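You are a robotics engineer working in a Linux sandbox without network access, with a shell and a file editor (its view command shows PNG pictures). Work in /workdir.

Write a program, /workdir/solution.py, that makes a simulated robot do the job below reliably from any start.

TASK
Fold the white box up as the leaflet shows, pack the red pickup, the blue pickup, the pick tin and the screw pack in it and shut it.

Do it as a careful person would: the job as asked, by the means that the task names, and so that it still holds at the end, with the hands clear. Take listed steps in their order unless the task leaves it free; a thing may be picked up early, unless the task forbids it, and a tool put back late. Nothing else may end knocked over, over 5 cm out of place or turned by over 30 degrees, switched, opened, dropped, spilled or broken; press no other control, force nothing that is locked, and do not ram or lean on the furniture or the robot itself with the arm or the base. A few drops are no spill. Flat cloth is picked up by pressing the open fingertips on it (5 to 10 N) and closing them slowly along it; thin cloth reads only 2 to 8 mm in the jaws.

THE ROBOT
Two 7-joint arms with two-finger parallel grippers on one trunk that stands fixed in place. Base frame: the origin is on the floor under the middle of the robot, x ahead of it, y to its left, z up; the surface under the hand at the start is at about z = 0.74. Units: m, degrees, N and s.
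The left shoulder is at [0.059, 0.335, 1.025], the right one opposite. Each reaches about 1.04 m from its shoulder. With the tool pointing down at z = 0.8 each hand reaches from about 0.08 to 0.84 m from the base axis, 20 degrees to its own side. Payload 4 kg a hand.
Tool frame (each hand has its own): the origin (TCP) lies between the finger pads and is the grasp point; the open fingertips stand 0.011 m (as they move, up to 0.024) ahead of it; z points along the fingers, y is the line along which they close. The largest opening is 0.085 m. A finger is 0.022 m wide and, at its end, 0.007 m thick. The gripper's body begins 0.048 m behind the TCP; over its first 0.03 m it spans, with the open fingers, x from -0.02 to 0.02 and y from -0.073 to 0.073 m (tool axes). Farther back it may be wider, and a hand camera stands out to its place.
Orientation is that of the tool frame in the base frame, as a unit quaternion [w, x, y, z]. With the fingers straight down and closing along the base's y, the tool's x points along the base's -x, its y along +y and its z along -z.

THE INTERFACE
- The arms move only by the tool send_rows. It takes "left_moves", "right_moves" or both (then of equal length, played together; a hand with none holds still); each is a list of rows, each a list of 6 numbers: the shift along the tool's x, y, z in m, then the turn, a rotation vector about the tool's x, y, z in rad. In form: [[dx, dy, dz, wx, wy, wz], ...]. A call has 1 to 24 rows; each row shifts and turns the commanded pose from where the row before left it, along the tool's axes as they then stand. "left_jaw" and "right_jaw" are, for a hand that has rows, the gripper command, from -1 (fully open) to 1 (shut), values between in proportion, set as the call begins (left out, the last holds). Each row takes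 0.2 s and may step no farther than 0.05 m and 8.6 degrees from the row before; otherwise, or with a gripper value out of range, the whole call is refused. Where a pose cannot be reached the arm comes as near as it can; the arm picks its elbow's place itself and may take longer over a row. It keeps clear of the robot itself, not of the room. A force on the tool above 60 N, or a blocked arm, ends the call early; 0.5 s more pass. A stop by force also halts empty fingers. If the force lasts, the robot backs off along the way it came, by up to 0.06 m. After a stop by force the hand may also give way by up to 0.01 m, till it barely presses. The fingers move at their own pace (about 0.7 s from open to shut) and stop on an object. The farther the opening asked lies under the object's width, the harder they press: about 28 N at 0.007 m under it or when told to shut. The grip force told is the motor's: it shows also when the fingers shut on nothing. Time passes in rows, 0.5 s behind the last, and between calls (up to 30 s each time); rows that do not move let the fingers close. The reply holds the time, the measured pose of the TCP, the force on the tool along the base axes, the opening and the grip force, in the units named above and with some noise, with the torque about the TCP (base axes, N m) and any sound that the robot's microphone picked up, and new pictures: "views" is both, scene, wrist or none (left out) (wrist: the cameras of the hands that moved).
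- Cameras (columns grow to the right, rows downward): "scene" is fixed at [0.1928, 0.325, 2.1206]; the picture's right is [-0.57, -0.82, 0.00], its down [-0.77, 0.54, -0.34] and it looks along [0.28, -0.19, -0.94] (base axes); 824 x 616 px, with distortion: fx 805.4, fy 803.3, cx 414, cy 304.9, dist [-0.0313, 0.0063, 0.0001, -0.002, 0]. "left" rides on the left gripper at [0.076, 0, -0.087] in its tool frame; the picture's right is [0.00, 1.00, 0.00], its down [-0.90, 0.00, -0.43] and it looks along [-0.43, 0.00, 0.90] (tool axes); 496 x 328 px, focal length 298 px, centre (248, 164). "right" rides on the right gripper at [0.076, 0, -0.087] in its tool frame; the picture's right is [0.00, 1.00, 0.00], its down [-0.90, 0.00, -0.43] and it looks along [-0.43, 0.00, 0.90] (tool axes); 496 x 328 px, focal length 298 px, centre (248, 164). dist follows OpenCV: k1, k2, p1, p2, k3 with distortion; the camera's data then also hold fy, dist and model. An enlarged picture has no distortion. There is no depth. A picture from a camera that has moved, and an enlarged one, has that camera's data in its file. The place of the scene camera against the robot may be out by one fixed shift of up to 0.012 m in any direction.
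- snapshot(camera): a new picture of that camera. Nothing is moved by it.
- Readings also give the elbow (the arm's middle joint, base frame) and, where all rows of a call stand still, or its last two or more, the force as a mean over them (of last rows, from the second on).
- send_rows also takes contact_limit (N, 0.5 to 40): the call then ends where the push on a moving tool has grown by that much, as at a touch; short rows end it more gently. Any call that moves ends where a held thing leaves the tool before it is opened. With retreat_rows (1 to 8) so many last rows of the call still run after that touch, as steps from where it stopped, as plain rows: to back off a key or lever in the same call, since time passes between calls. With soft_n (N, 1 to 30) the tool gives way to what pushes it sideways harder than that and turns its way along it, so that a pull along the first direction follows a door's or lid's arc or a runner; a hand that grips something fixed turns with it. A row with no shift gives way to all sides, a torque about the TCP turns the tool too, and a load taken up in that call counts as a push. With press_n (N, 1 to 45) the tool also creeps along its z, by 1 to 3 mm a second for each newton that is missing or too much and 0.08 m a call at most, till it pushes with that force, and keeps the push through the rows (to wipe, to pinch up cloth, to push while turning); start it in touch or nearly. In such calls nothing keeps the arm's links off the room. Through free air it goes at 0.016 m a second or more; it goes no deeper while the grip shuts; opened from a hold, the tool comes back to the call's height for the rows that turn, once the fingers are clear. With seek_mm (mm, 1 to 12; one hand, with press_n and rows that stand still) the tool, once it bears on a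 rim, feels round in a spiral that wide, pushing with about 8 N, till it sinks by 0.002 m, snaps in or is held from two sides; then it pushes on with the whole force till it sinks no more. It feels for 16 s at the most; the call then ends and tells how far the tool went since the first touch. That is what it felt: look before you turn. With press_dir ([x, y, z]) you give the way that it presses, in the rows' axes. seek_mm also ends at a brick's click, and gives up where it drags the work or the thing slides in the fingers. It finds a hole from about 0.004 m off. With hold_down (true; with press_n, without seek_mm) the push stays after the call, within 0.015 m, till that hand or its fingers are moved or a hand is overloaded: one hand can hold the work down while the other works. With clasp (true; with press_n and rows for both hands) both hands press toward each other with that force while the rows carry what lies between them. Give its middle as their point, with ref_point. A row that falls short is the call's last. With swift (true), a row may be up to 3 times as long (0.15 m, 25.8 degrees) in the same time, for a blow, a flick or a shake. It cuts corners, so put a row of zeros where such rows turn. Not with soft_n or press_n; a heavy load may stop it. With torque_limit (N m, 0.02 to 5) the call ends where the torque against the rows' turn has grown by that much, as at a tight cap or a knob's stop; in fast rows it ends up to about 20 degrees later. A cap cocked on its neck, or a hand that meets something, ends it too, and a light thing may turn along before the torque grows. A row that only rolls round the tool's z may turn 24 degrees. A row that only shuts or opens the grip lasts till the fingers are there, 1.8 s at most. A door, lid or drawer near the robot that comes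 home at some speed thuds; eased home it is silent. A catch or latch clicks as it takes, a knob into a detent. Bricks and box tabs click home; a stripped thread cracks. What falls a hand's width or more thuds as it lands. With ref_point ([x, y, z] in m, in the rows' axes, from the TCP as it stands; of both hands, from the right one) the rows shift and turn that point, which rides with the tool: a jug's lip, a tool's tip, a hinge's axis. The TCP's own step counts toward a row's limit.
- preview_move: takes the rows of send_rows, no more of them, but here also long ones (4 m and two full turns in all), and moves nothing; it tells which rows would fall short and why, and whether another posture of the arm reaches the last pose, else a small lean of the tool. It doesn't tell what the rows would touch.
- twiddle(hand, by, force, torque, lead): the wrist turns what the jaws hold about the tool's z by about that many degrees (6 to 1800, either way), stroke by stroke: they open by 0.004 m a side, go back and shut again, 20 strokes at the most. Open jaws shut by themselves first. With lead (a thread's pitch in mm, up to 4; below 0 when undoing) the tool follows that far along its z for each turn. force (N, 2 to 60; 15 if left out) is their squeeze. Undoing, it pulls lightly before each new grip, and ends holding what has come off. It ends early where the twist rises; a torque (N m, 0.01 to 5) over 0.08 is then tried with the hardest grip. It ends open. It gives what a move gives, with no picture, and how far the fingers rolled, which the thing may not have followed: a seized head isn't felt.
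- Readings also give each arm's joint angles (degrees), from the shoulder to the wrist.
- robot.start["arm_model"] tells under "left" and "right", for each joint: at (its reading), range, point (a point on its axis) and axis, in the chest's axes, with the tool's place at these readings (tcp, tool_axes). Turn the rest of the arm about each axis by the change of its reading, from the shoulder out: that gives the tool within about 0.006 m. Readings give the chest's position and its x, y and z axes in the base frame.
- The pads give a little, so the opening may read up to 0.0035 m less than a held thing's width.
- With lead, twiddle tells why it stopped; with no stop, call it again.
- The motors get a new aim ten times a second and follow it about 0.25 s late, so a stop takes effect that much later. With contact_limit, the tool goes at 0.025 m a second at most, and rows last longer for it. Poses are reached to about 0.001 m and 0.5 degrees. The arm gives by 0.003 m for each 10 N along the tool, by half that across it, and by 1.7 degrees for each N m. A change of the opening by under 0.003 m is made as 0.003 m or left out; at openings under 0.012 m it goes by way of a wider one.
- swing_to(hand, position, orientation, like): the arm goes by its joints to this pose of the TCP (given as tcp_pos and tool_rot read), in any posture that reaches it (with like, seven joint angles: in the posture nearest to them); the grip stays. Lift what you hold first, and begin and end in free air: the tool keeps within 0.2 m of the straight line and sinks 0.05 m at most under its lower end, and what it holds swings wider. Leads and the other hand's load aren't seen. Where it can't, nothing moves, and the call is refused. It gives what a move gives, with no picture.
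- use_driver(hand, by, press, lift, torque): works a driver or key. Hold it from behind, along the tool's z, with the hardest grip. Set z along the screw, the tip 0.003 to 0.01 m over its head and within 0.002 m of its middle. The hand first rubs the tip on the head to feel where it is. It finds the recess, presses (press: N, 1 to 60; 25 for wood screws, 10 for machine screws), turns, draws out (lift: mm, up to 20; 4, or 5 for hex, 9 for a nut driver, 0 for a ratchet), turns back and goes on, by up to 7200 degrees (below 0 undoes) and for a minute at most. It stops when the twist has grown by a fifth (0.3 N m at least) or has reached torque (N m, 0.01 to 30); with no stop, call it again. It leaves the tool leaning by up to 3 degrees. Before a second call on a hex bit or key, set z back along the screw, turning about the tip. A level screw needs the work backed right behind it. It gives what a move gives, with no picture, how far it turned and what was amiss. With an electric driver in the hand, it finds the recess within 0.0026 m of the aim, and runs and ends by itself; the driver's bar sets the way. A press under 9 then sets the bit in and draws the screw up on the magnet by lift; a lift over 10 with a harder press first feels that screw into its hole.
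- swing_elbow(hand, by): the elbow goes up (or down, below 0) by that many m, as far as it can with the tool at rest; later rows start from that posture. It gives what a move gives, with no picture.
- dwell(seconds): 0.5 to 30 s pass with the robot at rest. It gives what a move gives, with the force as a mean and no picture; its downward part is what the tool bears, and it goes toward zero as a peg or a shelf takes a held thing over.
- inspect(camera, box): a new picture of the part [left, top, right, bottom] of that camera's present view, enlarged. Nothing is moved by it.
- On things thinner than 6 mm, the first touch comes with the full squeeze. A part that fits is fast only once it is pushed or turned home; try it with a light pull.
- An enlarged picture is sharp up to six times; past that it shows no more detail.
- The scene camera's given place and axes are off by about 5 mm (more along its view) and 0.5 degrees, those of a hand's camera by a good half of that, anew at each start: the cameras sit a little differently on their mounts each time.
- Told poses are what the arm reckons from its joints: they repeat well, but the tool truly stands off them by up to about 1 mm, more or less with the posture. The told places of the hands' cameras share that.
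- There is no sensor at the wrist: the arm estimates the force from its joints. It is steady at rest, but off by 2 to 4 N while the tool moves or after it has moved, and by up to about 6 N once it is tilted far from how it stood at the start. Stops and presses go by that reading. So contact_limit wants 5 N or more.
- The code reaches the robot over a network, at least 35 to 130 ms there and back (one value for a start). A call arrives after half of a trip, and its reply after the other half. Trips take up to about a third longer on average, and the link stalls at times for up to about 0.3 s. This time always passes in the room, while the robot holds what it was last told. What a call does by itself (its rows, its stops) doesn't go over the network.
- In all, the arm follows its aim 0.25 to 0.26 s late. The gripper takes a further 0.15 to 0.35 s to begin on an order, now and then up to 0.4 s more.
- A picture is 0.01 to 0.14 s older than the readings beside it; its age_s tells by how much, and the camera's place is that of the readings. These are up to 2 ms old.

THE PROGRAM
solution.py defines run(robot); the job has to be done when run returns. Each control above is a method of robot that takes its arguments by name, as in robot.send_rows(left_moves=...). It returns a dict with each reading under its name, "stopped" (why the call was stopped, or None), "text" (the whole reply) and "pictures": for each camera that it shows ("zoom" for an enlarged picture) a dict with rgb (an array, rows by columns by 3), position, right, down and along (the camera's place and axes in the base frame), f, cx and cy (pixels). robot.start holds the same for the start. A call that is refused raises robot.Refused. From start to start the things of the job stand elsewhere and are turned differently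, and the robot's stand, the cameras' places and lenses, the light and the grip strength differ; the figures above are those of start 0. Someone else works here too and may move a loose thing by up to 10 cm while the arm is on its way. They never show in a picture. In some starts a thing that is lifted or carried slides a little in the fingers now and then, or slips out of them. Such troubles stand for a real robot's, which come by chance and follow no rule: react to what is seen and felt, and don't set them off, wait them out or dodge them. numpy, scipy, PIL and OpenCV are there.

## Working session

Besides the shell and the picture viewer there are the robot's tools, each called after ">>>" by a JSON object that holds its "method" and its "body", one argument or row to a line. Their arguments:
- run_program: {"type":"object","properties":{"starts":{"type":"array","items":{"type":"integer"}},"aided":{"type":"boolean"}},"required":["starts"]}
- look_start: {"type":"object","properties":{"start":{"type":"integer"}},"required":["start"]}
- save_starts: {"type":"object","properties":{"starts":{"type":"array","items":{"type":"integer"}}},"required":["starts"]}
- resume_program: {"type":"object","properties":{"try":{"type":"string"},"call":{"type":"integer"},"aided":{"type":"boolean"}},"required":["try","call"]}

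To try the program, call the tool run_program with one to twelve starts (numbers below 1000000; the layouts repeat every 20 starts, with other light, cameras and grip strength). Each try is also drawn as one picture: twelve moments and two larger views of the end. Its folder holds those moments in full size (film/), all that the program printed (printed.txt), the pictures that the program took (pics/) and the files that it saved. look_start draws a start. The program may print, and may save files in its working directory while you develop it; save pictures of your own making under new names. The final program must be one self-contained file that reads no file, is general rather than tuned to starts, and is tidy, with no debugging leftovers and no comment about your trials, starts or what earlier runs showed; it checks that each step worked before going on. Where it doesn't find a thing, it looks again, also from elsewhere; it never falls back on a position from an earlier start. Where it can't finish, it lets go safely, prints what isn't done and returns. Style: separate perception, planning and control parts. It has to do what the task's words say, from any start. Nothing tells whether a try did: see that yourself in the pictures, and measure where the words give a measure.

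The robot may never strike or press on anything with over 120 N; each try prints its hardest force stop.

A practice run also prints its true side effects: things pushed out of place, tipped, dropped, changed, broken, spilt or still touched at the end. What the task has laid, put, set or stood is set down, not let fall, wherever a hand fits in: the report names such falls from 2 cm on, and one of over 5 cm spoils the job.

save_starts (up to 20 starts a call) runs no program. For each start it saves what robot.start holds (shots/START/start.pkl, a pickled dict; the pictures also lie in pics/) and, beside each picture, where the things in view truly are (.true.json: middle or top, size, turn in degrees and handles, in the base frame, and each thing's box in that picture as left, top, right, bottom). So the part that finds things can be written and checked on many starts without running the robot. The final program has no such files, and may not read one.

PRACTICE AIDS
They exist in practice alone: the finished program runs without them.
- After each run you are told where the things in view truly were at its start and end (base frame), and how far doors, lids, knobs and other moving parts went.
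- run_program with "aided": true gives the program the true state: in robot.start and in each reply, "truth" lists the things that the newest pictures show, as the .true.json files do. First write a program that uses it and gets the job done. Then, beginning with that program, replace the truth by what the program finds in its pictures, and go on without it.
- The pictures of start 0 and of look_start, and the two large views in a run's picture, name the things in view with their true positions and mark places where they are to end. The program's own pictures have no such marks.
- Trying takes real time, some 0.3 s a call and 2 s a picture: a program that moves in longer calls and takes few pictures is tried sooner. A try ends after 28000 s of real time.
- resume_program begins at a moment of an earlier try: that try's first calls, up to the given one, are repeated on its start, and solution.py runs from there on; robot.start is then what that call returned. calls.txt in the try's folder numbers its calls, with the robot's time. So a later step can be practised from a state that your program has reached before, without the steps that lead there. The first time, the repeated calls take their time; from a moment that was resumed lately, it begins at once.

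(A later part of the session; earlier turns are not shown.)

```bash
cd /workdir; cat src/p3_control.py src/p4_job.py
```

```text
# --------------------------------------------------------------------------------------------
# Control: moving the arms
# --------------------------------------------------------------------------------------------

class Arms:
    """Sends tool paths to the robot. Poses are given in `frame`, which is a pose on the bench."""

    MOST_ROWS = 24
    MOST_TURN = 8.0

    def __init__(self, robot):
        self.robot = robot
        self.reading = robot.start
        self.frame = np.eye(4)
        self.aims = {hand: tool_pose(self.reading, hand) for hand in HANDS}
        self.models = {hand: ArmModel(robot.start, hand) for hand in HANDS}
        self.clicks = 0

    def aim(self, hand):
        return inv(self.frame) @ self.aims[hand]

    def tip(self, hand):
        return apply(inv(self.frame) @ tool_pose(self.reading, hand), (0, 0, TIP))

    def width(self, hand):
        return self.reading[f'{hand}_width'] * 1000

    def force(self, hand):
        return self.frame[:3, :3].T @ self.reading[f'{hand}_wrist_force']

    def squeeze(self, hand):
        return self.reading[f'{hand}_finger_force']

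    def take(self, reading):
        self.reading = reading
        self.clicks += sum(line.count('click') for line in reading['text'].splitlines() if 'heard' in line)

    def wait(self, seconds):
        self.take(self.robot.dwell(seconds=seconds))

    def grip(self, hand, opening):
        self.move({hand: [self.aim(hand)] * 2}, openings={hand: opening})

    def nudge(self, hand, x=0, y=0, z=0, **options):
        return self.move({hand: shift(x, y, z) @ self.aim(hand)}, **options)

    def withdraw(self, hand, distance):
        self.move({hand: backed_off(self.aim(hand), distance)}, step=20)

    def move(self, paths, step=40, openings=None, touch=None):
        """Follow a pose or a list of poses with each hand named. True if it ended at a touch of `touch` N."""
        paths = {hand: [self.frame @ frame for frame in np.reshape(path, (-1, 4, 4))] for hand, path in paths.items()}
        rows = self._rows(paths, step)
        if not self._hands_clear(rows, openings or {}):
            raise Trouble('the hands would run into each other')
        return self._play(rows, openings or {}, touch)

    def travel(self, goals, height, openings=None):
        """Go to these poses through the air, one hand after the other, with the fingertips at `height` or above."""
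        openings = openings or {}
        paths = {hand: transit(hand, self.aims[hand], self.frame @ goal, height) for hand, goal in goals.items()}
        for order in (list(paths), list(paths)[::-1]):
            plan = {hand: [self.aims[hand]] * (len(paths[hand]) * place) + paths[hand] for place, hand in enumerate(order)}
            if self._hands_clear(self._rows(plan, 45), openings, 10):
                break
        else:
            raise Trouble("the hands are in each other's way")
        for hand in order:
            jaws = {hand: openings[hand]} if hand in openings else {}
            path = paths[hand]
            if hand == 'left':
                if norm(path[0][:3, 3] - self.aims[hand][:3, 3]) > 1:
                    self._play(self._rows({hand: path[:1]}, 45), {}, None)
                self._swing(hand, path[1:-1])
                path = path[-1:]
            self._play(self._rows({hand: path}, 45), jaws, None)

    def unwind(self, hand, goal):
        """Swing to a pose in the posture from which the wrist can make all the job's turns."""
        self._swing_to(hand, goal, self.models[hand].upright_posture(goal, HOME_POSTURE))

    def _swing(self, hand, path):
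        """Go by the joints with the elbow up; left to itself, it strays toward the wall beside the bench."""
        way, swing = difference(self.aims[hand], path[-1])
        stride = 1 if norm(way) > 300 or norm(swing) > 1.7 else 2 if norm(way) > 150 or norm(swing) > 0.6 else 4
        joints = np.array(self.reading[f'{hand}_joint angles'])
        for index, frame in enumerate(path, 1):
            joints = self.models[hand].upright_posture(frame, joints)
            if index % stride == 0:
                self._swing_to(hand, frame, joints)

    def _swing_to(self, hand, frame, joints):
        x, y, z, w = Rotation.from_matrix(frame[:3, :3]).as_quat()
        self.take(self.robot.swing_to(hand=hand, position=((frame[:3, 3] + (0, 0, BENCH_HEIGHT)) / 1000).tolist(),
                                      orientation=[w, x, y, z], like=joints.tolist()))
        if self.reading['stopped']:
            self._resume_from_stop({}, 0)
            raise Trouble(f"the arm was stopped ({self.reading['stopped']})")
        self.aims[hand] = frame

    def _rows(self, paths, step):
        """Both hands' paths cut into equally many short steps, beginning with their present aims."""
        rows = {hand: [self.aims[hand]] for hand in paths}
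        for index in range(max(map(len, paths.values()))):
            legs = {hand: (rows[hand][-1], path[min(index, len(path) - 1)]) for hand, path in paths.items()}
            count = max(max(norm(way) / step, np.degrees(norm(swing)) / self.MOST_TURN)
                        for way, swing in (difference(*leg) for leg in legs.values()))
            count = max(1, int(np.ceil(count - 1e-6)))
            for hand, leg in legs.items():
                rows[hand] += [blend(*leg, (k + 1) / count) for k in range(count)]
        return rows

    def _hands_clear(self, rows, openings, margin=-3):
        count = len(next(iter(rows.values())))
        gaps = []
        for index in sorted({0, *range(count - 1, 0, -max(1, count // 16))}):
            state = [(rows[hand][index] if hand in rows else tool_pose(self.reading, hand),
                      openings.get(hand, self.width(hand))) for hand in HANDS]
            gaps.append(hand_gap(*state[0], *state[1]))
        return min(gaps) >= min(margin, gaps[0] - 3, max(gaps[-1], 0) - 3)

    def _play(self, rows, openings, touch):
        count = len(next(iter(rows.values()))) - 1
        done = 0
        while done < count:
            last = min(count, done + self.MOST_ROWS)
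            call = {f'{hand}_jaw': float(np.clip(1 - 2 * opening / FULL_OPENING, -1, 1)) for hand, opening in openings.items()}
            for hand, frames in rows.items():
                frames = [self.aims[hand]] + frames[done + 1:last + 1]
                call[f'{hand}_moves'] = [np.concatenate(difference(a, b)) * (1e-3, 1e-3, 1e-3, 1, 1, 1)
                                         for a, b in zip(frames, frames[1:])]
                call[f'{hand}_moves'] = np.array(call[f'{hand}_moves']).tolist()
            if touch:
                call['contact_limit'] = touch
            self.take(self.robot.send_rows(**call))
            reason = self.reading['stopped']
            if not reason:
                self.aims.update({hand: frames[last] for hand, frames in rows.items()})
                self._check_tracking(rows)
                done = last
                continue
            number = re.search(r'row (\d+)', reason)
            done = min(last, done + int(number.group(1))) if number else last
            self._resume_from_stop(rows, done)
            if 'held thing' in reason:
                continue
            if touch and 'changed' in reason:
                return True
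            raise Trouble(f'the arm was stopped ({reason})')
        return False

    def _resume_from_stop(self, rows, row):
        """A stop takes both hands' aims back to about where the hands are."""
        for hand in HANDS:
            here = tool_pose(self.reading, hand)
            if hand in rows:
                start, end = rows[hand][row - 1:row + 1]
                way = end[:3, 3] - start[:3, 3]
                if norm(way) > 0.1:
                    here = blend(start, end, (here[:3, 3] - start[:3, 3]) @ way / (way @ way))
            self.aims[hand] = here

    def _check_tracking(self, hands):
        for hand in hands:
            way, swing = difference(self.aims[hand], tool_pose(self.reading, hand))
            if norm(way) > 30 or np.degrees(norm(swing)) > 7:
                self.aims[hand] = tool_pose(self.reading, hand)
                raise Trouble(f'the {hand} hand cannot follow its path')

    def touch_down(self, hand, depth):
        """Lower the fingertips till they touch something; their height then, or None."""
        return self.tip(hand)[2] if self.nudge(hand, z=-depth, step=2, touch=6) else None

    def press_down(self, hand, contact, force):
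        """Push on what the fingers touch at the pose `contact`; the push stays till the hand is moved."""
        depth = force / 4.5
        for _ in range(2):
            self.move({hand: shift(z=-depth) @ contact}, step=4)
            depth = np.clip(depth * force / max(self.force(hand)[2], 6), 3, 24)
        self.move({hand: shift(z=-depth) @ contact}, step=4)

    def lift_off(self, hand, height=45):
        self.nudge(hand, z=height, step=10)
        self.aims[hand] = tool_pose(self.reading, hand)


# --------------------------------------------------------------------------------------------
# Control: the job, step by step
# --------------------------------------------------------------------------------------------

SHUT = 0.0
ATTEMPTS = 3
CREASE_TIME = 5.0   # a fold keeps more of its angle when it is held for a few seconds
LOOK_SPIN = {'left': 180, 'right': -90}
PARKED = {'left': tool((-20, 220, 260), attitude(180)), 'right': tool((-30, -230, 180), attitude(-90))}


class Job:
    def __init__(self, robot):
        self.robot = robot
        self.arms = Arms(robot)
        self.cameras = {hand: Camera(robot.start['pictures'][hand]['rgb']) for hand in HANDS}
        self.bench = None
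        self.carton = None
        self.items = {}     # the things still on the bench, with their poses
        self.held = None

    def steps(self):
        return [
            ('find the box and the things', self.survey),
            ('lay the blank out with room around it', self.make_room),
            ('fold the sides up', self.fold_sides),
            ('fold the front ears in', self.fold_front_ears),
            ('raise the front wall and lock the inner wall', self.fold_front),
            ('fold the back ears in', self.fold_back_ears),
            ('raise the back wall and fold the wings and the tuck flap', self.fold_lid),
            ('pack the things', self.pack),
            ('shut the lid', self.shut),
        ]

    # Looking

    def view(self, hand):
        self.arms.wait(0.5)
        picture = self.robot.snapshot(camera=hand)['pictures'][hand]
        return View(self.cameras[hand], picture, self.arms.reading)

    def look(self, hand, target, distance, spin=None, tilt=0, height=200, others=None):
        goal = look_pose(target, distance, LOOK_SPIN[hand] if spin is None else spin, tilt)
        self.arms.travel({hand: goal, **(others or {})}, height, {hand: FULL_OPENING})
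        return self.view(hand)

    def measure(self, hand, hinges=(), target=(0, 40, 0), distance=370, height=110, others=None):
        """Look at the box, from farther off if need be, and update its pose and these hinges' angles."""
        for farther, spin in ((0, 0), (70, 25), (110, -25)):
            view = self.look(hand, target, distance + farther, LOOK_SPIN[hand] + spin, height=height, others=others)
            if self.fit([view], hinges):
                self.arms.frame = self.carton.frame
                return view
        raise Trouble('the box cannot be made out')

    def fit(self, views, hinges):
        return fit_carton(self.carton, views, hinges)

    def achieve(self, action, done, failure):
        """Do something till it is done, a few times at most."""
        for attempt in range(ATTEMPTS):
            action(attempt)
            if done():
                return
        raise Trouble(failure)

    def angle(self, name):
        return self.carton.angles[name]

    def survey(self):
        arms = self.arms
        views = [View(self.cameras[hand], self.robot.start['pictures'][hand], self.robot.start) for hand in HANDS]
        arms.unwind('left', look_pose((520, 240, 0), 470, 0, 22))
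        arms.unwind('right', look_pose((590, -150, 0), 490, 0, 28))
        views += [self.view(hand) for hand in HANDS]
        arms.travel({'left': look_pose((400, 290, 0), 450, 180), 'right': look_pose((400, -130, 0), 450, -180)}, 280)
        views += [self.view(hand) for hand in HANDS]
        blank = find_blank(views)
        if blank is None:
            raise Trouble('the blank is not to be seen')
        self.carton = Carton(blank)
        arms.frame = level_pose(*apply(blank, (0, 60, 0))[:2], 0)
        views.append(self.look('left', (0, 0, 0), 380, 90, height=250, others={'right': look_pose((0, -380, 0), 400, -180)}))
        views.append(self.view('right'))
        views.append(self.look('right', (-20, -150, 0), 380, -90, height=250, others={'left': look_pose((-20, 150, 0), 400, 180)}))
        views.append(self.view('left'))
        self.calibrate(views)
        for name in ITEMS:
            sightings = [frame for frame in (find_item(view, name) for view in views) if frame is not None]
            self.items[name] = sightings[-1] if sightings else self.search(name)
        self.bench = Bench(views, self.carton.frame, self.items)

    def calibrate(self, views):
        calibrate_cameras(self.carton, views)

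    def search(self, name, near=None):
        """Look for a thing from several places, first around where it is expected."""
        self.arms.frame = np.eye(4)
        stations = [((x, y, 0), 420, -40, tilt) for x, y, tilt in
                    ((480, -120, 10), (700, -120, 30), (380, -250, 0), (540, 60, 25), (650, -300, 30))]
        if near is not None:
            tilt = np.clip((near[0] - 400) / 12, 0, 30)
            stations[:0] = [(near, 300, -20, tilt + 10), (near, 340, -70, tilt)]
        for station in stations:
            view = self.look('right', *station, height=200)
            frame = find_item(view, name)
            if frame is not None:
                closer = find_item(view, name, frame[:3, 3], 80)
                return frame if closer is None else closer
        raise Trouble(f'the {name} is not to be seen')

    # Making room

    def make_room(self):
        site, in_way = choose_folding_site(self.bench, self.carton.frame, self.items)
        self.arms.frame = self.carton.frame
        if in_way:
            self.arms.travel({'left': PARKED['left']}, 200)
        for name in in_way:
            tray = apply(site @ shift(y=-70), TRAY_RIM)
            self.put_aside(name, [swept_by_blank(self.carton.frame, site), tray])
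        self.arms.frame = site
        self.measure('left', others={'right': PARKED['right']}, height=180)

        def arrived():
            way, swing = difference(site, self.carton.frame)
            return norm(way) < 7 and np.degrees(norm(swing)) < 2.5

        if not arrived():
            self.achieve(lambda attempt: self.drag_blank(site, 5 + 2 * attempt), arrived, 'the blank does not slide')
< truncated lines 318-367 >
...()
        self.fold_ears(['near_front_ear', 'far_front_ear'], 'right', 140, (0, -40, 0))

    def fold_ears(self, names, hand, overfold, target):
        def action(attempt):
            for name in names:
                if self.angle(name) < 66:
                    self.fold_ear(name, hand, overfold + 6 * attempt)
            self.measure(hand, (*names, 'near_side', 'far_side'), target, 330)

        self.achieve(action, lambda: min(map(self.angle, names)) >= 66, 'an ear does not stay folded in')

    def fold_ear(self, name, hand, overfold):
        end = name.split('_')[0]
        rotation = attitude(0, 20, -120) if hand == 'right' else attitude(180, 20, 90 + 30 * ENDS[end])
        side = min(self.angle(f'{end}_side') + 2, 90)
        self.arms.travel({hand: ear_finger(name, side, -5, rotation, 5)}, 75, {hand: SHUT})
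        self.arms.move({hand: [ear_finger(name, side, angle, rotation) for angle in np.linspace(0, overfold, 15)]}, step=8)
        self.arms.wait(CREASE_TIME)
        back = [ear_finger(name, side, angle, rotation) for angle in np.linspace(overfold - 15, 65, 5)]
        self.arms.move({hand: back + [shift(z=40) @ back[-1]]}, step=12)
        self.carton.angles[name] = 82

    def fold_front(self):
        self.achieve(lambda attempt: self.raise_front(attempt), lambda: self.angle('front') > 30, 'the front wall does not rise')
        self.arms.clicks = 0
        self.achieve(lambda attempt: self.roll_inner_wall(), lambda: self.angle('front') > 80, 'the inner wall does not roll over')
        if self.arms.clicks < 2:
            self.achieve(self.press_tabs, lambda: self.arms.clicks >= 2, 'the tabs do not click home')

    def raise_front(self, attempt):
        arms = self.arms
        arms.travel({'right': front_arc(7, 0, -5.5)}, 90, {'right': SHUT})
        z = arms.touch_down('right', 13)
        z = 0.5 if z is None else z + 0.3
        self.hold_floor()
        more = 2 * attempt
        arms.move({'right': [front_arc(z, 0, -5.5), front_arc(z, 0, 8 + more)]}, step=3)
        stages = ((5, 9), (10, 9), (15, 9), (20, 9), (25, 12), (30, 16), *[(35, 20)] * 9)
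        arms.move({'right': [front_arc(z, angle, squeeze + more) for angle, squeeze in stages]}, step=4)
        arms.move({'right': [front_arc(z, 35, -10), front_finger(-195, 40, 20), front_finger(-190, 15, 35)]}, step=10)
        arms.move({'right': [front_sweep(9, 35, 95), front_sweep(9, 35)]}, step=5)
        arms.move({'right': [front_sweep(angle, np.interp(angle, (20, 100), (35, 20))) for angle in np.linspace(15, 107, 24)]}, step=7)
        arms.wait(4)
        arms.move({'right': [front_sweep(angle, 25) for angle in range(100, 49, -10)] + [front_finger(-175, 80, 25)]}, step=20)
        self.carton.angles.update(front=45, top=26, inner=5)
        self.measure('right', ('front', 'top'), (0, -60, 0), 340, height=130)

    def roll_inner_wall(self):
        arms = self.arms
        arms.travel({'right': roller(-160, 80, ROLL_OPENING, 25)}, 130, {'right': ROLL_OPENING})
        path = roll_path()
        arms.move({'right': [roller(-140, 76, ROLL_OPENING, 25)] + path[:3]}, step=6)
        arms.move({'right': path[3:]}, step=4)
        for stages in (ROLL_PINCHES, ROLL_PINCHES[2:], ROLL_PINCHES[2:]):
            for opening, z, lean in stages:
                arms.move({'right': [roll_pinch(opening, z, lean)] * 3}, step=4, openings={'right': opening})
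            if arms.width('right') < 11.5:
                break
        for z in (14, 8, 2, -3):
            if arms.width('right') < 11.5 and arms.clicks < 2 and arms.force('right')[2] < 38:
                arms.move({'right': roll_pinch(SHUT, z, 0)}, step=3)
        arms.move({'right': roll_pinch(SHUT, arms.tip('right')[2] + 3, 0)}, step=6)
        arms.grip('right', 40)
        arms.move({'right': tool((0, -73, 75), attitude())}, step=20)
        self.carton.angles.update(front=90, top=80, inner=100, near_side=89, far_side=89, near_front_ear=90, far_front_ear=90)
        self.measure('right', ('front',) if arms.clicks < 2 else (), (0, -40, 0), 330)

    def press_tabs(self, attempt):
        arms = self.arms
        for x in ((0,), (-45, 45), (0,))[attempt]:
            arms.travel({'right': tool((x, -73, 56), attitude(-90))}, 75, {'right': SHUT})
            for z in (45, 41, 38):
                arms.move({'right': tool((x, -73, z), attitude(-90))}, step=3)
                if arms.clicks >= 2 or arms.force('right')[2] > 25:
                    break
            arms.move({'right': tool((x, -73, 75), attitude(-90))}, step=10)

    # Leaflet steps 6 to 8

    def fold_back_ears(self):
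        arms = self.arms
        arms.lift_off('left')
        self.measure('left', others={'right': backed_off(TRAY_GRIP, 110)})
        arms.move({'right': [backed_off(TRAY_GRIP, 50), TRAY_GRIP, TRAY_GRIP]}, step=20, openings={'right': 30})
        arms.grip('right', SHUT)
        if not 1 < arms.width('right') < 6:
            raise Trouble('the right hand has no hold on the tray')
        site = choose_packing_site(self.bench, self.carton.frame, self.items)
        arms.move({'right': inv(arms.frame) @ site @ TRAY_GRIP}, step=10)
        self.carton.frame = arms.frame = site
        self.measure('left')
        self.fold_ears(['far_back_ear', 'near_back_ear'], 'left', 150, (0, 70, 0))

    def fold_lid(self):
        for name in PINCHES:
            self.achieve(lambda attempt: self.fold_lid_part(name, 4 * attempt),
                         lambda: self.angle(name) > 42 and self.angle('back') > 26, f'the {name} does not stay folded')
        self.arms.grip('right', 25)
        self.arms.withdraw('right', 70)

    def fold_lid_part(self, name, more):
        arms = self.arms
        pinch = self.pinch_lid(name)
        if self.angle('back') < 26:
            arms.move({'left': folded('back', back=90) @ pinch}, step=10)
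            arms.wait(3)
        if name == 'flap':
            stages = [(80 - angle * 30 / 108, angle) for angle in np.linspace(0, 108 + more, 19)]
            release = [(50, angle) for angle in range(108, 59, -8)]
        else:
            stages = [(86, angle) for angle in np.linspace(0, 104 + more, 14)]
            release = [(86 - (104 - angle) / 2, angle) for angle in range(104, 55, -8)]
        arms.move({'left': [folded(name, back=back, **{name: angle}) @ pinch for back, angle in stages]}, step=15)
        arms.wait(3)
        arms.move({'left': [folded(name, back=back, **{name: angle}) @ pinch for back, angle in release]}, step=15)
        arms.grip('left', 30)
        arms.withdraw('left', 60)
        self.carton.angles.update({'back': 38, name: 57})
        self.measure('left', ('back', name), (0, 120, 0), 430, height=230)

    def pinch_lid(self, name):
        """Scoop the lid up by the top edge of one of its flaps and pinch that; returns the pinch."""
        arms = self.arms
        tilt = 10 if self.angle('back') < 15 else 0
        start = self.angle('back') - (3 if tilt else 8)
        grip = arms.aim('right')
        if tilt:
            arms.move({'right': [tray_tilt(start, share * tilt) @ grip for share in (0.25, 0.5, 0.75, 1)]}, step=5)
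        behind = scoop_pose(name, start, tilt, 12)
        arms.travel({'left': backed_off(behind, 50)}, 190, {'left': SCOOP_OPENING})
        arms.move({'left': behind}, step=25)
        rise = np.linspace(start, 70, int((70 - start) / 6) + 2)
        arms.move({'left': [scoop_pose(name, back, tilt) for back in rise] + [folded('back', back=79) @ pinch_pose(name)],
                   'right': [tray_tilt(back, tilt) @ grip for back in rise]}, step=20)
        arms.grip('left', SHUT)
        return pinch_pose(name)

    # Packing

    def obstacles(self, but):
        """Distance maps of all that the fingers must keep off, each with its height."""
        maps = [(self.bench.room, 40), (self.bench.headroom, 280)]
        maps += [(item_distance(name, frame), 30) for name, frame in self.items.items() if name != but]
        if self.angle('front') > 45:
            for outline, height in ((patch(-88, 88, -78, 78), 60), (patch(-110, 110, 78, 250), 200)):
                maps.append((BENCH.distance(BENCH.drawn([apply(self.carton.frame, raised(outline))])), height))
        return maps

    def sight(self, name):
        """Find a thing afresh, and end with the right hand over it."""
        arms = self.arms
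        arms.frame = np.eye(4)
        seen_from_afar = False
        for _ in range(4):
            grasp = choose_grasp(name, self.items[name], self.obstacles(name))
            arms.travel({'right': backed_off(grasp_pose(name, grasp, grasp.item), 75)}, 90, {'right': FULL_OPENING})
            expected = self.items[name][:3, 3]
            seen = find_item(self.view('right'), name, expected)
            if seen is None and seen_from_afar:
                return
            seen_from_afar = seen is None
            self.items[name] = self.search(name, expected) if seen is None else seen
            if seen is not None and norm(seen[:3, 3] - expected) < 15:
                return
        raise Trouble(f'the {name} is not where it was seen')

    def pick(self, name):
        """Take a thing off the bench with the right hand; returns the grasp, or None if it is not held."""
        arms, kind = self.arms, ITEMS[name]
        self.sight(name)
        grasp = choose_grasp(name, self.items[name], self.obstacles(name))
        target = grasp_pose(name, grasp, grasp.item)
        arms.travel({'right': backed_off(target, 28)}, 30, {'right': grasp.opening})
        if not arms.move({'right': target}, step=5, touch=8):
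            arms.grip('right', kind.width - 5)
            arms.nudge('right', z=32, step=10)
            if self.holding():
                self.held = name, grasp
                return grasp
        arms.grip('right', grasp.opening)
        arms.withdraw('right', 50)
        return None

    def holding(self):
        return self.arms.squeeze('right') > 4

    def carry(self, name, grasp, target, floor, height):
        """Take the held thing to `target` and set it down on a floor at that height; True if it got there."""
        arms = self.arms
        place = shift(z=floor) @ grasp_pose(name, grasp, target, roll=False)
        arms.travel({'right': shift(z=height - floor) @ place}, height)
        arrived = self.holding()
        if arrived:
            arms.move({'right': shift(z=25) @ place}, step=15)
            arms.move({'right': shift(z=-1) @ place}, step=5, touch=7)
            arms.grip('right', ITEMS[name].width + 6)
        self.held = None
        arms.nudge('right', z=85, step=20)
        return arrived

    def put_aside(self, name, keep_clear):
        for _ in range(ATTEMPTS + 1):
            grasp = self.pick(name)
            if grasp is None:
                continue
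            spot = choose_parking(self.bench, name, grasp, self.items, keep_clear)
            if self.carry(name, grasp, spot, 0, 40):
                self.items[name] = spot
                return
        raise Trouble(f'the {name} cannot be moved aside')

    def pack(self):
        self.measure('left', ('back',), (0, 100, 0), 430, height=230, others={'right': PARKED['right']})
        self.arms.travel({'left': PARKED['left']}, 250)
        for name in ITEMS:
            for _ in range(ATTEMPTS + 1):
                if self.pack_item(name):
                    break
            else:
                raise Trouble(f'the {name} is not in the box')

    def pack_item(self, name):
        grasp = choose_grasp(name, self.items[name], self.obstacles(name))
        if not np.allclose(grasp.rotation, DOWN):
            self.put_aside(name, [apply(self.carton.frame, np.r_[TRAY_RIM * 1.3, LID_RIM])])
        grasp = self.pick(name)
        if grasp is None:
            return False
        place = self.carton.frame @ level_pose(*ITEMS[name].place)
        self.carry(name, grasp, place, 3, 68)
        self.arms.frame = self.carton.frame
        view = self.measure('right', (), (0, -10, 0), 300)
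        if not shows_in_box(view, name, self.carton.frame):
            return False
        del self.items[name]
        return True

    # Leaflet step 9

    def shut(self):
        self.lead_wings_in()
        self.tuck_flap()

    def lead_wings_in(self):
        arms = self.arms
        start = self.angle('back') - 12
        arms.travel({'left': shift(z=70) @ lid_raiser(start, 12), 'right': front_stop(-86)}, 190, {'left': LID_OPENING, 'right': SHUT})
        arms.move({'left': lid_raiser(start, 12), 'right': front_stop(-78.5)}, step=20)
        arms.move({'left': [lid_raiser(swing) for swing in (*np.linspace(start, 90, 14), 95, 102, 110, 116)]}, step=20)
        arms.move({'left': lid_clasp(116, 112), 'right': shift(-20, -32, 38) @ front_stop(-78.5)}, step=20)
        arms.move({'right': [tool((-130, -80, 110), attitude(-45, 25, -120)), wing_finger(116, 114)]})
        arms.move({'left': lid_clasp(116, 78), 'right': wing_finger(116, 79)}, step=5)
        lowering = range(120, 157, 4)
        arms.move({'left': [lid_clasp(swing, 78) for swing in lowering], 'right': [wing_finger(swing, 79) for swing in lowering]}, step=8)
        arms.move({'left': lid_clasp(156, 95), 'right': wing_finger(156, 95)}, step=5)
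        arms.move({'left': lid_clasp(131, 100), 'right': shift(z=80) @ wing_finger(156, 110)})
        self.carton.angles.update(back=90, lid=65, near_wing=90, far_wing=90)
        self.measure('right', ('lid', *PINCHES), (0, -30, 0), 350, height=170, others={'left': back_stop(130, 120)})

    def tuck_flap(self):
        arms = self.arms
        arms.travel({'left': back_stop(90), 'right': backed_off(tucker(155, 50), 20)}, 150, {'left': SHUT, 'right': TUCK_OPENING})
        arms.move({'left': back_stop(77.5), 'right': tucker(155, 50)}, step=10)
        arms.move({'right': [tucker(155, flap) for flap in np.linspace(60, TUCK_ANGLE, 8)]}, step=5)
        arms.move({'right': [tucker(swing, TUCK_ANGLE) for swing in (160, 164, 168)]}, step=4)
        arms.move({'right': [backed_off(tucker(168, 95), distance) for distance in (6, 40)]}, step=10)
        arms.move({'right': lid_presser(168, 25)}, openings={'right': SHUT})
        arms.move({'right': [lid_presser(swing) for swing in (168, 174, 178, 181)]}, step=4)
        arms.wait(2)
        arms.move({'right': lid_presser(181, 80), 'left': back_stop(110, 120)}, step=20)
        self.carton.angles.update(lid=90, flap=88)
        self.measure('right', ('lid', *PINCHES), (0, -30, 0), 330, height=150, others={'left': PARKED['left']})
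        self.look('right', (0, -40, 30), 300, -90, -35, height=150)


def run(robot):
    job = Job(robot)
    steps = job.steps()
    for index, (_, step) in enumerate(steps):
        try:
            step()
        except (Trouble, robot.Refused) as trouble:
            print(f'Stopped: {trouble}. Not done:', '; '.join(name for name, _ in steps[index:]))
            return
    print('The box is folded, packed and shut.')
```

```bash
cd /workdir; sed -n 118,185p src/p4_job.py; echo ------; sed -n 118,130p src/p2_planning.py
```

```text
        if in_way:
            self.arms.travel({'left': PARKED['left']}, 200)
        for name in in_way:
            tray = apply(site @ shift(y=-70), TRAY_RIM)
            self.put_aside(name, [swept_by_blank(self.carton.frame, site), tray])
        self.arms.frame = site
        self.measure('left', others={'right': PARKED['right']}, height=180)

        def arrived():
            way, swing = difference(site, self.carton.frame)
            return norm(way) < 7 and np.degrees(norm(swing)) < 2.5

        if not arrived():
            self.achieve(lambda attempt: self.drag_blank(site, 5 + 2 * attempt), arrived, 'the blank does not slide')

    def drag_blank(self, site, depth):
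        """Press on both ends of the blank and slide it."""
        arms, start = self.arms, self.carton.frame
        arms.frame = np.eye(4)
        arms.travel({hand: drag_pose(hand, start, 10) for hand in HANDS}, 90, dict.fromkeys(HANDS, SHUT))
        arms.move({hand: drag_pose(hand, start, -depth) for hand in HANDS}, step=4)
        arms.move({hand: [drag_pose(hand, frame, -depth) for frame in slide_path(start, site)] for hand in HANDS}, step=8)
        arms.move({hand: drag_pose(hand, site, 15) for hand in HANDS}, step=5)
        self.carton.frame = arms.frame = site
        self.measure('left', others={'right': shift(z=100) @ inv(site) @ drag_pose('right', site, 0)})

    # Leaflet steps 2 to 5

    def fold_sides(self):
        for end, worker in (('near', 'right'), ('far', 'left')):
            name = f'{end}_side'
            self.achieve(lambda attempt: self.fold_side(end, worker, 13 + 3 * attempt),
                         lambda: self.angle(name) > 62, f'the {end} side does not stay up')

    def fold_side(self, end, worker, squeeze):
        arms, sign, holder = self.arms, ENDS[end], OTHER[worker]
        spot = (-sign * 38, -sign * 22)
        edge = SIDE_HINGE + SIDE_HEIGHT + HALF_FINGER - 1
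        arms.travel({worker: side_finger(sign, edge + 7, 8), holder: hold_pose(holder, spot, 8)}, 110, dict.fromkeys(HANDS, SHUT))
        z = arms.touch_down(worker, 14)
        z = 0 if z is None else z
        arms.press_down(holder, hold_pose(holder, spot), 36)
        if self.angle(f'{end}_side') < 12:
            held = arms.aim(holder)
            arms.move({worker: [side_arc(sign, edge, z, 0, 0), side_arc(sign, edge, z, 0, squeeze)],
                       holder: [held, shift(x=sign * 8) @ held]}, step=3)
            edge = sign * arms.tip(worker)[0]
            arms.move({worker: [side_arc(sign, edge, z, angle, squeeze) for angle in (*range(5, 41, 5), *[40] * 8)]}, step=3)
            arms.move({worker: [side_arc(sign, edge, z, 40, -6), side_finger(sign, edge + 6, z + 25),
                                side_finger(sign, edge + 6, z + 2)], holder: held}, step=10)
        arms.move({worker: side_sweep(sign, z, range(15, 46, 10))}, step=5)
        arms.move({worker: side_sweep(sign, z, range(57, 148, 10))}, step=7)
        arms.wait(CREASE_TIME)
        arms.move({worker: side_sweep(sign, z, (120, 100)) + [side_finger(sign, 118, 38), side_finger(sign, 118, 70)]}, step=10)
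        arms.lift_off(holder)
        self.carton.angles[f'{end}_side'] = 78
        self.measure('left', ('near_side', 'far_side'), others={'right': tool((-35, -150, 110), HOLD_ATTITUDE['right'])})

    def hold_floor(self):
        self.arms.press_down('left', hold_pose('left', (0, 50)), 30)

    def fold_front_ears(self):
        self.arms.travel({'left': hold_pose('left', (0, 50), 8)}, 110, {'left': SHUT})
        self.hold_floor()
        self.fold_ears(['near_front_ear', 'far_front_ear'], 'right', 140, (0, -40, 0))

    def fold_ears(self, names, hand, overfold, target):
        def action(attempt):
------
def choose_packing_site(bench, tray, items):
    """Where the finished tray slides to, so that both hands have room and reach for the rest."""
    distances = [item_distance(name, frame) for name, frame in items.items()]
    far_room = rim([patch(0, 165, -80, 300)])
    extremes = {
        'left': [scoop_pose('near_wing', 70, 0), folded('near_wing', back=86, near_wing=50) @ pinch_pose('near_wing'),
                 ear_finger('near_back_ear', 90, 0, attitude(180, 20, 60)), lid_clasp(156, 95), lid_clasp(131, 100), lid_clasp(116, 112)],
        'right': [tool((*kind.place[:2], 70), attitude()) for kind in ITEMS.values()] + [wing_finger(116, 114), tucker(155, 50)],
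    }
    options = []
    for x in tray[0, 3] + np.arange(-80, 81, 10):
        for y in tray[1, 3] + np.arange(-140, 1, 10):
            site = level_pose(x, y, 0)
```

```bash
cd /workdir; cat src/p1_perception.py
```

```text
# --------------------------------------------------------------------------------------------
# Perception
# --------------------------------------------------------------------------------------------

def tool_pose(reading, hand):
    w, x, y, z = reading[f'{hand}_tool_rot']
    point = np.array(reading[f'{hand}_tcp_pos']) * 1000 - (0, 0, BENCH_HEIGHT)
    return pose(Rotation.from_quat([x, y, z, w]).as_matrix(), point)


class Camera:
    """What is learnt about a hand's camera: its error of mounting and the colour of the bench in it."""

    def __init__(self, rgb):
        self.mount = np.zeros(6)
        tones = self.tones(rgb).reshape(-1, 3)
        warm = tones[(tones[:, 0] - tones[:, 1] > 0.35) & (tones[:, 2] > 3.8)]
        self.wood = np.median(warm if len(warm) > 500 else tones, axis=0)

    @staticmethod
    def tones(rgb):
        """Redness, blueness and brightness, all logarithmic."""
        red, green, blue = cv2.split(np.log(cv2.GaussianBlur(rgb.astype(np.float32), (0, 0), 0.8) + 4))
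        return np.dstack([red - green, blue - green, green])


class View:
    """A hand camera's picture, with the places of both grippers when it was taken."""

    def __init__(self, camera, picture, reading):
        self.camera = camera
        self.picture = picture
        self.told = pose(np.c_[picture['right'], picture['down'], picture['along']],
                         np.array(picture['position']) * 1000 - (0, 0, BENCH_HEIGHT))
        self.grippers = [(tool_pose(reading, hand), reading[f'{hand}_width'] * 1000) for hand in HANDS]
        self.white = self._whiteness()
        self.masks = self._colour_masks()
        self.clear = self._clear_of_grippers()

    def eye(self):
        mount = self.camera.mount
        return self.told @ pose(cv2.Rodrigues(np.radians(mount[3:]))[0], mount[:3])

    def project(self, points):
        """Column and row of bench points; pixel centres lie at whole numbers."""
        local = apply(inv(self.eye()), points)
        depth = np.maximum(local[..., 2], 1.0)
        x, y = local[..., 0] / depth, local[..., 1] / depth
        picture = self.picture
        k1, k2, p1, p2, k3 = picture.get('dist', np.zeros(5))
        r2 = np.minimum(x * x + y * y, 2.0)
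        gain = 1 + r2 * (k1 + r2 * (k2 + r2 * k3))
        x, y = x * gain + 2 * p1 * x * y + p2 * (r2 + 2 * x * x), y * gain + 2 * p2 * x * y + p1 * (r2 + 2 * y * y)
        return np.stack([picture['cx'] + picture['f'] * x, picture['cy'] + picture.get('fy', picture['f']) * y], -1) - 0.5

    @staticmethod
    def sample(image, pixels):
        pixels = np.clip(pixels, -1e4, 1e4).astype(np.float32)
        return cv2.remap(image, pixels[..., 0], pixels[..., 1], cv2.INTER_LINEAR)

    def _whiteness(self):
        """About 1 on lit card, and 0 on wood and brown cut edges, whether lit or in shadow."""
        red, _, blue = cv2.split(cv2.GaussianBlur(self.picture['rgb'].astype(np.float32), (0, 0), 0.6))
        white = blue - red * np.exp(self.camera.wood[1] - self.camera.wood[0])
        return (white / max(np.percentile(white, 95), 40)).astype(np.float32)

    def _colour_masks(self):
        red, blue, light = cv2.split((Camera.tones(self.picture['rgb']) - self.camera.wood).astype(np.float32))
        masks = {
            'wood': (np.abs(red + 0.3 * blue) < 0.11) & (blue > -0.42) & (blue < 0.13 + 0.2 * np.clip(light + 0.3, -0.3, 0.2)) & (light > -1.2),
            'card': (np.abs(red + 0.19) < 0.16) & (blue > 0.2) & (blue < 0.56) & (light > -0.75),
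            'red': (red + 0.62 * blue > 0.38) & (blue > -0.3) & (red > 0.1),
            'blue': (blue - 0.5 * red > 0.73) & (blue > 0.5),
            'green': (red + 0.4 * blue < -0.23) & (blue < 0.42),
            'gold': (blue < -0.15) & (np.abs(red) < 0.4) & (light > -1.0),
            'black': (light < -0.35) & (blue > 0.0) & (np.abs(red + 0.15) < 0.3),
        }
        return {name: mask.astype(np.float32) for name, mask in masks.items()}

    def _clear_of_grippers(self):
        clear = np.ones(self.white.shape, np.float32)
        to_eye = inv(self.eye())
        for frame, opening in self.grippers:
            for block in gripper_blocks(opening):
                ticks = [np.linspace(low - 2, high + 2, 4) for low, high in block]
                points = apply(frame, np.stack(np.meshgrid(*ticks), -1).reshape(-1, 3))
                points = points[apply(to_eye, points)[:, 2] > 25]
                if len(points) > 2:
                    cv2.fillConvexPoly(clear, cv2.convexHull(np.round(self.project(points)).astype(np.int32)), 0)
        clear[[0, -1]] = clear[:, [0, -1]] = 0
        return clear


class Grid:
    """A top view of a part of the bench; rows run along y and columns along x."""

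    def __init__(self, low, high, cell):
        self.low, self.cell = np.array(low, float), cell
        self.points = np.stack(np.meshgrid(np.arange(low[0], high[0], cell), np.arange(low[1], high[1], cell)), -1)
        self.shape = self.points.shape[:2]

    def cells(self, points):
        return (np.asarray(points, float)[..., :2] - self.low) / self.cell

    def at(self, image, points):
        cells = np.round(self.cells(points)).astype(int)
        return image[np.clip(cells[..., 1], 0, self.shape[0] - 1), np.clip(cells[..., 0], 0, self.shape[1] - 1)]

    def drawn(self, polygons, margin=0):
        image = np.zeros(self.shape, np.uint8)
        for polygon in polygons:
            cv2.fillPoly(image, [np.round(self.cells(polygon) * 16).astype(np.int32)], 1, shift=4)
        return self.distance(image > 0) <= margin

    def distance(self, mask):
        """How far each cell is from the mask."""
        return cv2.distanceTransform((~mask).astype(np.uint8), cv2.DIST_L2, cv2.DIST_MASK_PRECISE) * self.cell

    def seen(self, view, colour, z=0.0):
        """Where the view shows that colour at height z, and where it shows the bench at all."""
        pixels = view.project(raised(self.points, z))
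        clear = view.sample(view.clear, pixels) > 0.99
        return (view.sample(view.masks[colour], pixels) > 0.5) & clear, clear


BENCH = Grid((60, -620), (1060, 860), 4)


def blank_polygons(frame):
    return [apply(frame, raised(panel.outline)) for panel in PANELS.values()]


def find_blank(views):
    """The rough pose of the flat blank anywhere on the bench, or None."""
    card, seen = np.sum([BENCH.seen(view, 'card', 3) for view in views], axis=0)
    evidence = ((2 * card - seen) / np.maximum(seen, 1)).astype(np.float32)
    stamp = Grid((-280, -280), (281, 281), BENCH.cell)
    border = stamp.shape[0] // 2
    evidence = np.pad(evidence, border)
    best_score, best = 0.9, None
    for yaw in range(-180, 180, 3):
        centred = pose(rz(yaw)) @ shift(y=-64)
        polygons = blank_polygons(centred)
        inside = stamp.drawn(polygons)
        around = stamp.drawn(polygons, 20) & ~inside
        template = (inside / inside.sum() - around / around.sum()).astype(np.float32)
        _, score, _, (column, row) = cv2.minMaxLoc(cv2.matchTemplate(evidence, template, cv2.TM_CCORR))
        if score > best_score:
            best_score, best = score, shift(*BENCH.points[row, column]) @ centred
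    return best


def find_item(view, name, near=None, radius=160):
    """The pose of a thing that stands on the bench or the box's floor, or None."""
    kind = ITEMS[name]
    grid = Grid((120, -560), (1000, 500), 2.5) if near is None else Grid(near[:2] - radius, near[:2] + radius, 1)
    return find_tin(view, kind, grid) if kind.length == kind.width else find_block(view, kind, grid)


def find_tin(view, kind, grid):
    """The tin is known by its black label within a golden rim."""
    def mean(mask, inner, outer):
        ticks = np.arange(-int(outer / grid.cell), int(outer / grid.cell) + 1) * grid.cell
        radius = np.hypot(*np.meshgrid(ticks, ticks))
        ring = ((radius >= inner) & (radius <= outer)).astype(np.float32)
        return cv2.filter2D(mask.astype(np.float32), -1, ring / ring.sum(), borderType=cv2.BORDER_CONSTANT)

    black, clear = grid.seen(view, 'black', kind.height)
    gold, _ = grid.seen(view, kind.colour, kind.height)
    score = mean(black, 9, LABEL_RADIUS) - mean(black, LABEL_RADIUS + 1, kind.width / 2 - 2)
    score[(mean(gold, LABEL_RADIUS + 1, kind.width / 2 - 1) < 0.3) | (mean(clear, 0, LABEL_RADIUS + 4) < 0.98)] = 0
    if score.max() < 0.3:
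        return None
    peak = norm(grid.points - grid.points.reshape(-1, 2)[score.argmax()], axis=2) < 6
    return level_pose(*np.average(grid.points[peak], 0, np.maximum(score[peak] - 0.8 * score.max(), 0)), 0)


def find_block(view, kind, grid):
    """A block of one colour stands where its outlines at the heights of its top and its foot overlap."""
    tops, clear = grid.seen(view, kind.colour, kind.height)
    feet, _ = grid.seen(view, kind.colour, 2)
    hidden = grid.distance(~clear) < 2 * grid.cell
    best_error, best = 16, None
    for outline in blobs(tops, grid):
        top = cv2.fillConvexPoly(np.zeros(grid.shape, np.uint8), outline, 1) > 0
        for foot_outline in blobs(feet, grid):
            both = top & (cv2.fillConvexPoly(np.zeros(grid.shape, np.uint8), foot_outline, 1) > 0)
            if both.sum() * grid.cell ** 2 < 0.5 * kind.length * kind.width or (both & hidden).any():
                continue
            centre, sides, yaw = cv2.minAreaRect(grid.points[both].astype(np.float32))
            error = abs(max(sides) + grid.cell - kind.length) + abs(min(sides) + grid.cell - kind.width)
            if error < best_error:
                best_error, best = error, level_pose(*centre, yaw + 90 * (sides[1] > sides[0]))
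    return best


def shows_in_box(view, name, box):
    """Whether the view shows a good part of a thing's colour inside the open box, however it lies."""
    kind = ITEMS[name]
    points = apply(box, raised(Grid((-78, -58), (78, 66), 2).points, 15))
    mask = np.maximum(view.masks['gold'], view.masks['wood']) if kind.colour == 'gold' else view.masks[kind.colour]
    return view.sample(mask * view.clear, view.project(points)).sum() * 2 ** 2 > 0.2 * kind.length * kind.width


def blobs(mask, grid):
    """Convex outlines, in cells, of the mask's patches that are about as large as a thing to pack."""
    size = int(5 / grid.cell) | 1
    mask = cv2.morphologyEx(mask.astype(np.uint8), cv2.MORPH_CLOSE, np.ones((size, size), np.uint8))
    hulls = [cv2.convexHull(c) for c in cv2.findContours(mask, cv2.RETR_EXTERNAL, cv2.CHAIN_APPROX_SIMPLE)[0]]
    return [hull for hull in hulls if 1000 < cv2.contourArea(hull) * grid.cell ** 2 < 8000]


def opened(mask, size):
    """The mask without its parts that are narrower than so many cells."""
    return cv2.morphologyEx(mask.astype(np.uint8), cv2.MORPH_OPEN, np.ones((size, size), np.uint8)) > 0


class Bench:
    """The bench top as seen from several sides: its extent and what stands on it besides the job's things."""

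    def __init__(self, views, blank, items):
        votes, seen = np.sum([BENCH.seen(view, 'wood') for view in views], axis=0)
        x, y = BENCH.points[..., 0], BENCH.points[..., 1]
        surely_wood = opened(votes > 0.55 * seen, 2)
        self.front = x[:, surely_wood.sum(0) * BENCH.cell > 150].min()
        self.wall = y[surely_wood.sum(1) * BENCH.cell > 100].max()
        shapes = [apply(frame, raised(item_outline(name))) for name, frame in items.items()]
        own = BENCH.drawn(blank_polygons(blank), 10) | BENCH.drawn(shapes, 18)
        blocked = opened((~(surely_wood | own) & (x > self.front + 10)) | (y > self.wall), 2)
        tall = opened(blocked, 22)
        self.room = BENCH.distance(blocked)
        self.headroom = BENCH.distance(tall)


def dotted(line, spacing=6.0):
    """Points along a chain of straight edges, clear of the corners, and the edges' directions there."""
    points, along = [], []
    for start, end in zip(np.array(line[:-1], float), np.array(line[1:], float)):
        count = int(norm(end - start) / spacing)
        points += [start + (end - start) * (k + 0.5) / count for k in range(count)]
        along += [unit(end - start)] * count
    return raised(np.reshape(points, (-1, 2)), HALF_CARD), raised(np.reshape(along, (-1, 2)))


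def cut_edges(name):
    """Points on a panel's cut edges, with the direction that leads off the card."""
    panel = PANELS[name]
    points, along = (np.concatenate(part) for part in zip(*map(dotted, panel.cuts or [[]])))
    outward = np.cross(along, (0, 0, 1))
    if name != 'base':
        outline = np.float32(panel.outline)
        inward = [cv2.pointPolygonTest(outline, tuple(p[:2]), False) > 0 for p in points + 1.5 * outward]
        outward[np.array(inward, bool)] *= -1
    return points, outward


BLANK_GRID = Grid((-145, -190), (145, 320), 1)
PANEL_MAPS = {name: BLANK_GRID.drawn([panel.outline], 1) for name, panel in PANELS.items()}
CUT_EDGES = {name: cut_edges(name) for name in PANELS}
CREASES = {name: dotted([panel.outline[0], panel.outline[-1]])[0] for name, panel in PANELS.items() if name != 'base'}


class Outline:
    """The points of the box's edges that a view should show, and the way off the card at each."""

    def __init__(self, view, places):
        self.view, self.places = view, places
        self.eye = view.eye()[:3, 3]
        cuts = [self._cut_edge(name) for name in PANELS]
        folds = [self._fold(name) for name in CREASES]
        panels, points, along, outward = (np.concatenate(part) for part in zip(*cuts, *folds))
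        is_fold = np.arange(len(points)) >= sum(len(cut[0]) for cut in cuts)
        pixels = view.project(points)
        tangents = view.project(points + along) - pixels
        normals = tangents[:, ::-1] * (1, -1) / np.maximum(norm(tangents, axis=1, keepdims=True), 1e-6)
        normals *= np.sign(np.sum((view.project(points + outward) - pixels) * normals, axis=1, keepdims=True))
        shown = (view.sample(view.clear, pixels[None])[0] > 0.99) & (norm(tangents, axis=1) > 0.25)
        shown &= ~self._meets_card(points, 0, 0.985) & ~(is_fold & self._meets_card(points + 3 * outward, 0, np.inf))
        self.panels, self.points, self.pixels, self.normals = (a[shown] for a in (panels, points, pixels, normals))

    def _cut_edge(self, name):
        """The cut edges of the face that is turned to the camera."""
        place = self.places[name]
        points, outward = CUT_EDGES[name]
        rays = apply(inv(place), self.eye) - points
        facing = rays[:, 2] / norm(rays, axis=1)
        points = points + np.outer(np.sign(facing), (0, 0, HALF_CARD))
        points, outward = apply(place, points[abs(facing) > 0.06]), outward[abs(facing) > 0.06] @ place[:3, :3].T
        return np.full(len(points), name, object), points, np.cross(outward, place[:3, 2]), outward

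    def _fold(self, name):
        """A crease, where both of its panels lie to one side of it in the picture."""
        panel, place = PANELS[name], self.places[name]
        flat_way = np.cross((0, 0, 1), panel.axis)
        child, parent = place[:3, :3] @ flat_way, -self.places[panel.parent][:3, :3] @ flat_way
        points, axis = apply(place, CREASES[name]), place[:3, :3] @ panel.axis
        across = unit(np.cross(axis, self.eye - points[0]))
        outward = -across * np.sign(across @ (child + parent))
        count = len(points) if max(outward @ child, outward @ parent) < 0.03 else 0
        return (np.full(count, name, object), points[:count] + HALF_CARD * outward,
                np.tile(axis, (count, 1)), np.tile(outward, (count, 1)))

    def _meets_card(self, points, nearest, farthest):
        """Whether the rays from the camera to these points meet a panel between two shares of the way."""
        met = np.zeros(len(points), bool)
        for name, place in self.places.items():
            to_blank = inv(place)
            eye, ends = apply(to_blank, self.eye), apply(to_blank, points)
            share = (eye[2] - HALF_CARD) / (eye[2] - ends[:, 2] + 1e-9)
            hits = np.clip(eye + share[:, None] * (ends - eye), -1e4, 1e4)
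            met |= (share > nearest) & (share < farthest) & BLANK_GRID.at(PANEL_MAPS[name], hits)
        return met

    def search(self, reach):
        """The distance in pixels to the best drop in whiteness near each point, and that drop."""
        if not len(self.points):
            return np.zeros(0), np.zeros(0)
        offsets = np.arange(-reach - 1.5, reach + 1.6, 0.5)
        across = self.pixels[:, None] + offsets[:, None] * self.normals[:, None]
        tangents = self.normals[:, None, ::-1] * (1, -1)
        profile = np.mean([self.view.sample(self.view.white, across + k * tangents) for k in (-1.5, 0, 1.5)], axis=0)
        drops, offsets = profile[:, :-4] - profile[:, 4:], offsets[2:-2]
        best = 1 + np.argmax(np.minimum(drops, 0.3 + 0.2 * drops)[:, 1:-1] * (1 - 0.3 * abs(offsets[1:-1]) / reach), axis=1)
        before, peak, after = (drops[np.arange(len(best)), best + k] for k in (-1, 0, 1))
        fraction = np.clip((before - after) / np.minimum(2 * (before - 2 * peak + after), -1e-6), -1, 1)
        return offsets[best] + 0.5 * fraction, peak

    def support(self):
        """For each point, from 0 to 1, how well the picture shows an edge there."""
        return np.clip(self.search(1.0)[1] / 0.22, 0, 1)

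    def slopes(self, velocities):
        """How fast the edges move across themselves in the picture, for each field of velocities."""
        return np.sum((self.view.project(self.points + 0.01 * velocities) - self.pixels) * self.normals, axis=-1).T / 0.01

    def spin(self, point, axis):
        """The points' velocities for one degree about an axis."""
        return np.radians(np.cross(axis, self.points - point))


def refine(carton, views, spreads, cameras=(), reaches=(9, 5, 3, 2, 2)):
    """Fit the box's pose, the hinges in `spreads` and these cameras' mounts to the edges in the views."""
    def values():
        return np.concatenate([carton.frame[:2, 3], [yaw_of(carton.frame)], [carton.angles[name] for name in spreads],
                               *[camera.mount for camera in cameras]])

    def fields(outline):
        slide = [np.broadcast_to(axis, outline.points.shape) for axis in np.eye(3)[:2]]
        slide.append(outline.spin(carton.frame[:3, 3], (0, 0, 1)))
        for name in spreads:
            place, panel = outline.places[name], PANELS[name]
            moved = np.array([name in lineage(other) for other in outline.panels])
            slide.append(outline.spin(apply(place, panel.pivot), place[:3, :3] @ panel.axis) * moved[:, None])
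        for camera in cameras:
            axes = -outline.view.eye()[:3, :3].T * (camera is outline.view.camera)
            slide += [np.broadcast_to(axis, outline.points.shape) for axis in axes]
            slide += [outline.spin(outline.eye, axis) for axis in axes]
        return np.array(slide)

    expected = values()
    expected[len(expected) - 6 * len(cameras):] = 0
    stiffness = 1 / np.array([20, 20, 10, *spreads.values(), *[3, 3, 3, 0.3, 0.3, 0.3] * len(cameras)]) ** 2
    for reach in reaches:
        outlines = [outline for outline in (Outline(view, carton.places()) for view in views) if len(outline.points)]
        if not outlines:
            return
        slopes = np.concatenate([outline.slopes(fields(outline)) for outline in outlines])
        offsets, drops = np.concatenate([outline.search(reach) for outline in outlines], axis=1)
        step = np.zeros(len(expected))
        for scale in (reach, reach / 2, reach / 4, reach / 4):
            weights = 0.3 * np.clip(drops / 0.15 - 0.5, 0, 1) / (1 + ((offsets - slopes @ step) / max(scale, 0.8)) ** 2) ** 2
            step = np.linalg.solve(slopes.T * weights @ slopes + np.diag(stiffness),
                                   slopes.T * weights @ offsets + stiffness * (expected - values()))
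        fitted = values() + step
        carton.frame = level_pose(*fitted[:3])
        carton.angles.update(zip(spreads, fitted[3:]))
        for camera, mount in zip(cameras, fitted[3 + len(spreads):].reshape(-1, 6)):
            camera.mount = mount


def agreement(views, places):
    """The count of edge points that the views bear out, less those that they belie, and the share borne out."""
    support = np.concatenate([Outline(view, places).support() for view in views])
    return np.sum(support - 0.45), np.sum(support) / max(len(support), 40)


def relocate(carton, view):
    """Search the bench around the box's last pose for the pose that suits the view best."""
    white = cv2.GaussianBlur(np.minimum(view.white, 0.6) * view.clear, (0, 0), 2.5)
    outline = Outline(view, carton.places())
    inside, outside = (apply(inv(carton.frame), outline.points[::3]), 5 * outline.normals[::3])
    ticks = np.arange(-126, 127, 6.0)
    moves = raised(np.stack(np.meshgrid(ticks, ticks), -1).reshape(-1, 1, 2))
    best_score, best = -np.inf, carton.frame
    for yaw in range(-42, 43, 3) if len(inside) else ():
        frame = carton.frame @ pose(rz(yaw))
        pixels = view.project(apply(frame, inside) + moves)
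        scores = (view.sample(white, pixels - outside) - view.sample(white, pixels + outside)).sum(1)
        if scores.max() > best_score:
            best_score, best = scores.max(), shift(*moves[scores.argmax(), 0]) @ frame
    carton.frame = best


def fit_carton(carton, views, hinges=()):
    """Update the box's pose and angles from the views; `hinges` may be anywhere. False if they do not show it."""
    def settle():
        spreads = {name: 2 for name, angle in carton.angles.items() if angle > 10}
        refine(carton, views, {**spreads, **dict.fromkeys(hinges, 6)})
        for name in hinges:
            trials = [carton.angles[name], *range(0, 130, 3)]
            scores = [agreement(views, carton.places(**{name: angle}))[0] for angle in trials]
            if max(scores) > scores[0] + 4:
                carton.angles[name] = float(trials[np.argmax(scores)])
        if hinges:
            refine(carton, views, {**spreads, **dict.fromkeys(hinges, 6)}, reaches=(4, 2, 2))
        return agreement(views, carton.places()), carton.frame, carton.angles

    frame, angles = carton.frame, dict(carton.angles)
    fits = [settle()]
    if fits[0][0][1] < 0.7:
        carton.frame, carton.angles = frame, dict(angles)
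        relocate(carton, views[0])
        fits.append(settle())
    (_, share), carton.frame, carton.angles = max(fits, key=lambda fit: fit[0][0])
    if share < 0.5:
        carton.frame, carton.angles = frame, angles
    return share >= 0.5


def calibrate_cameras(carton, views):
    """Find the hand cameras' mounting errors from views of the flat blank from several sides."""
    refine(carton, views, {}, reaches=(12, 8))
    refine(carton, views, {}, list({id(view.camera): view.camera for view in views}.values()), (8, 5, 3, 2, 2))
```

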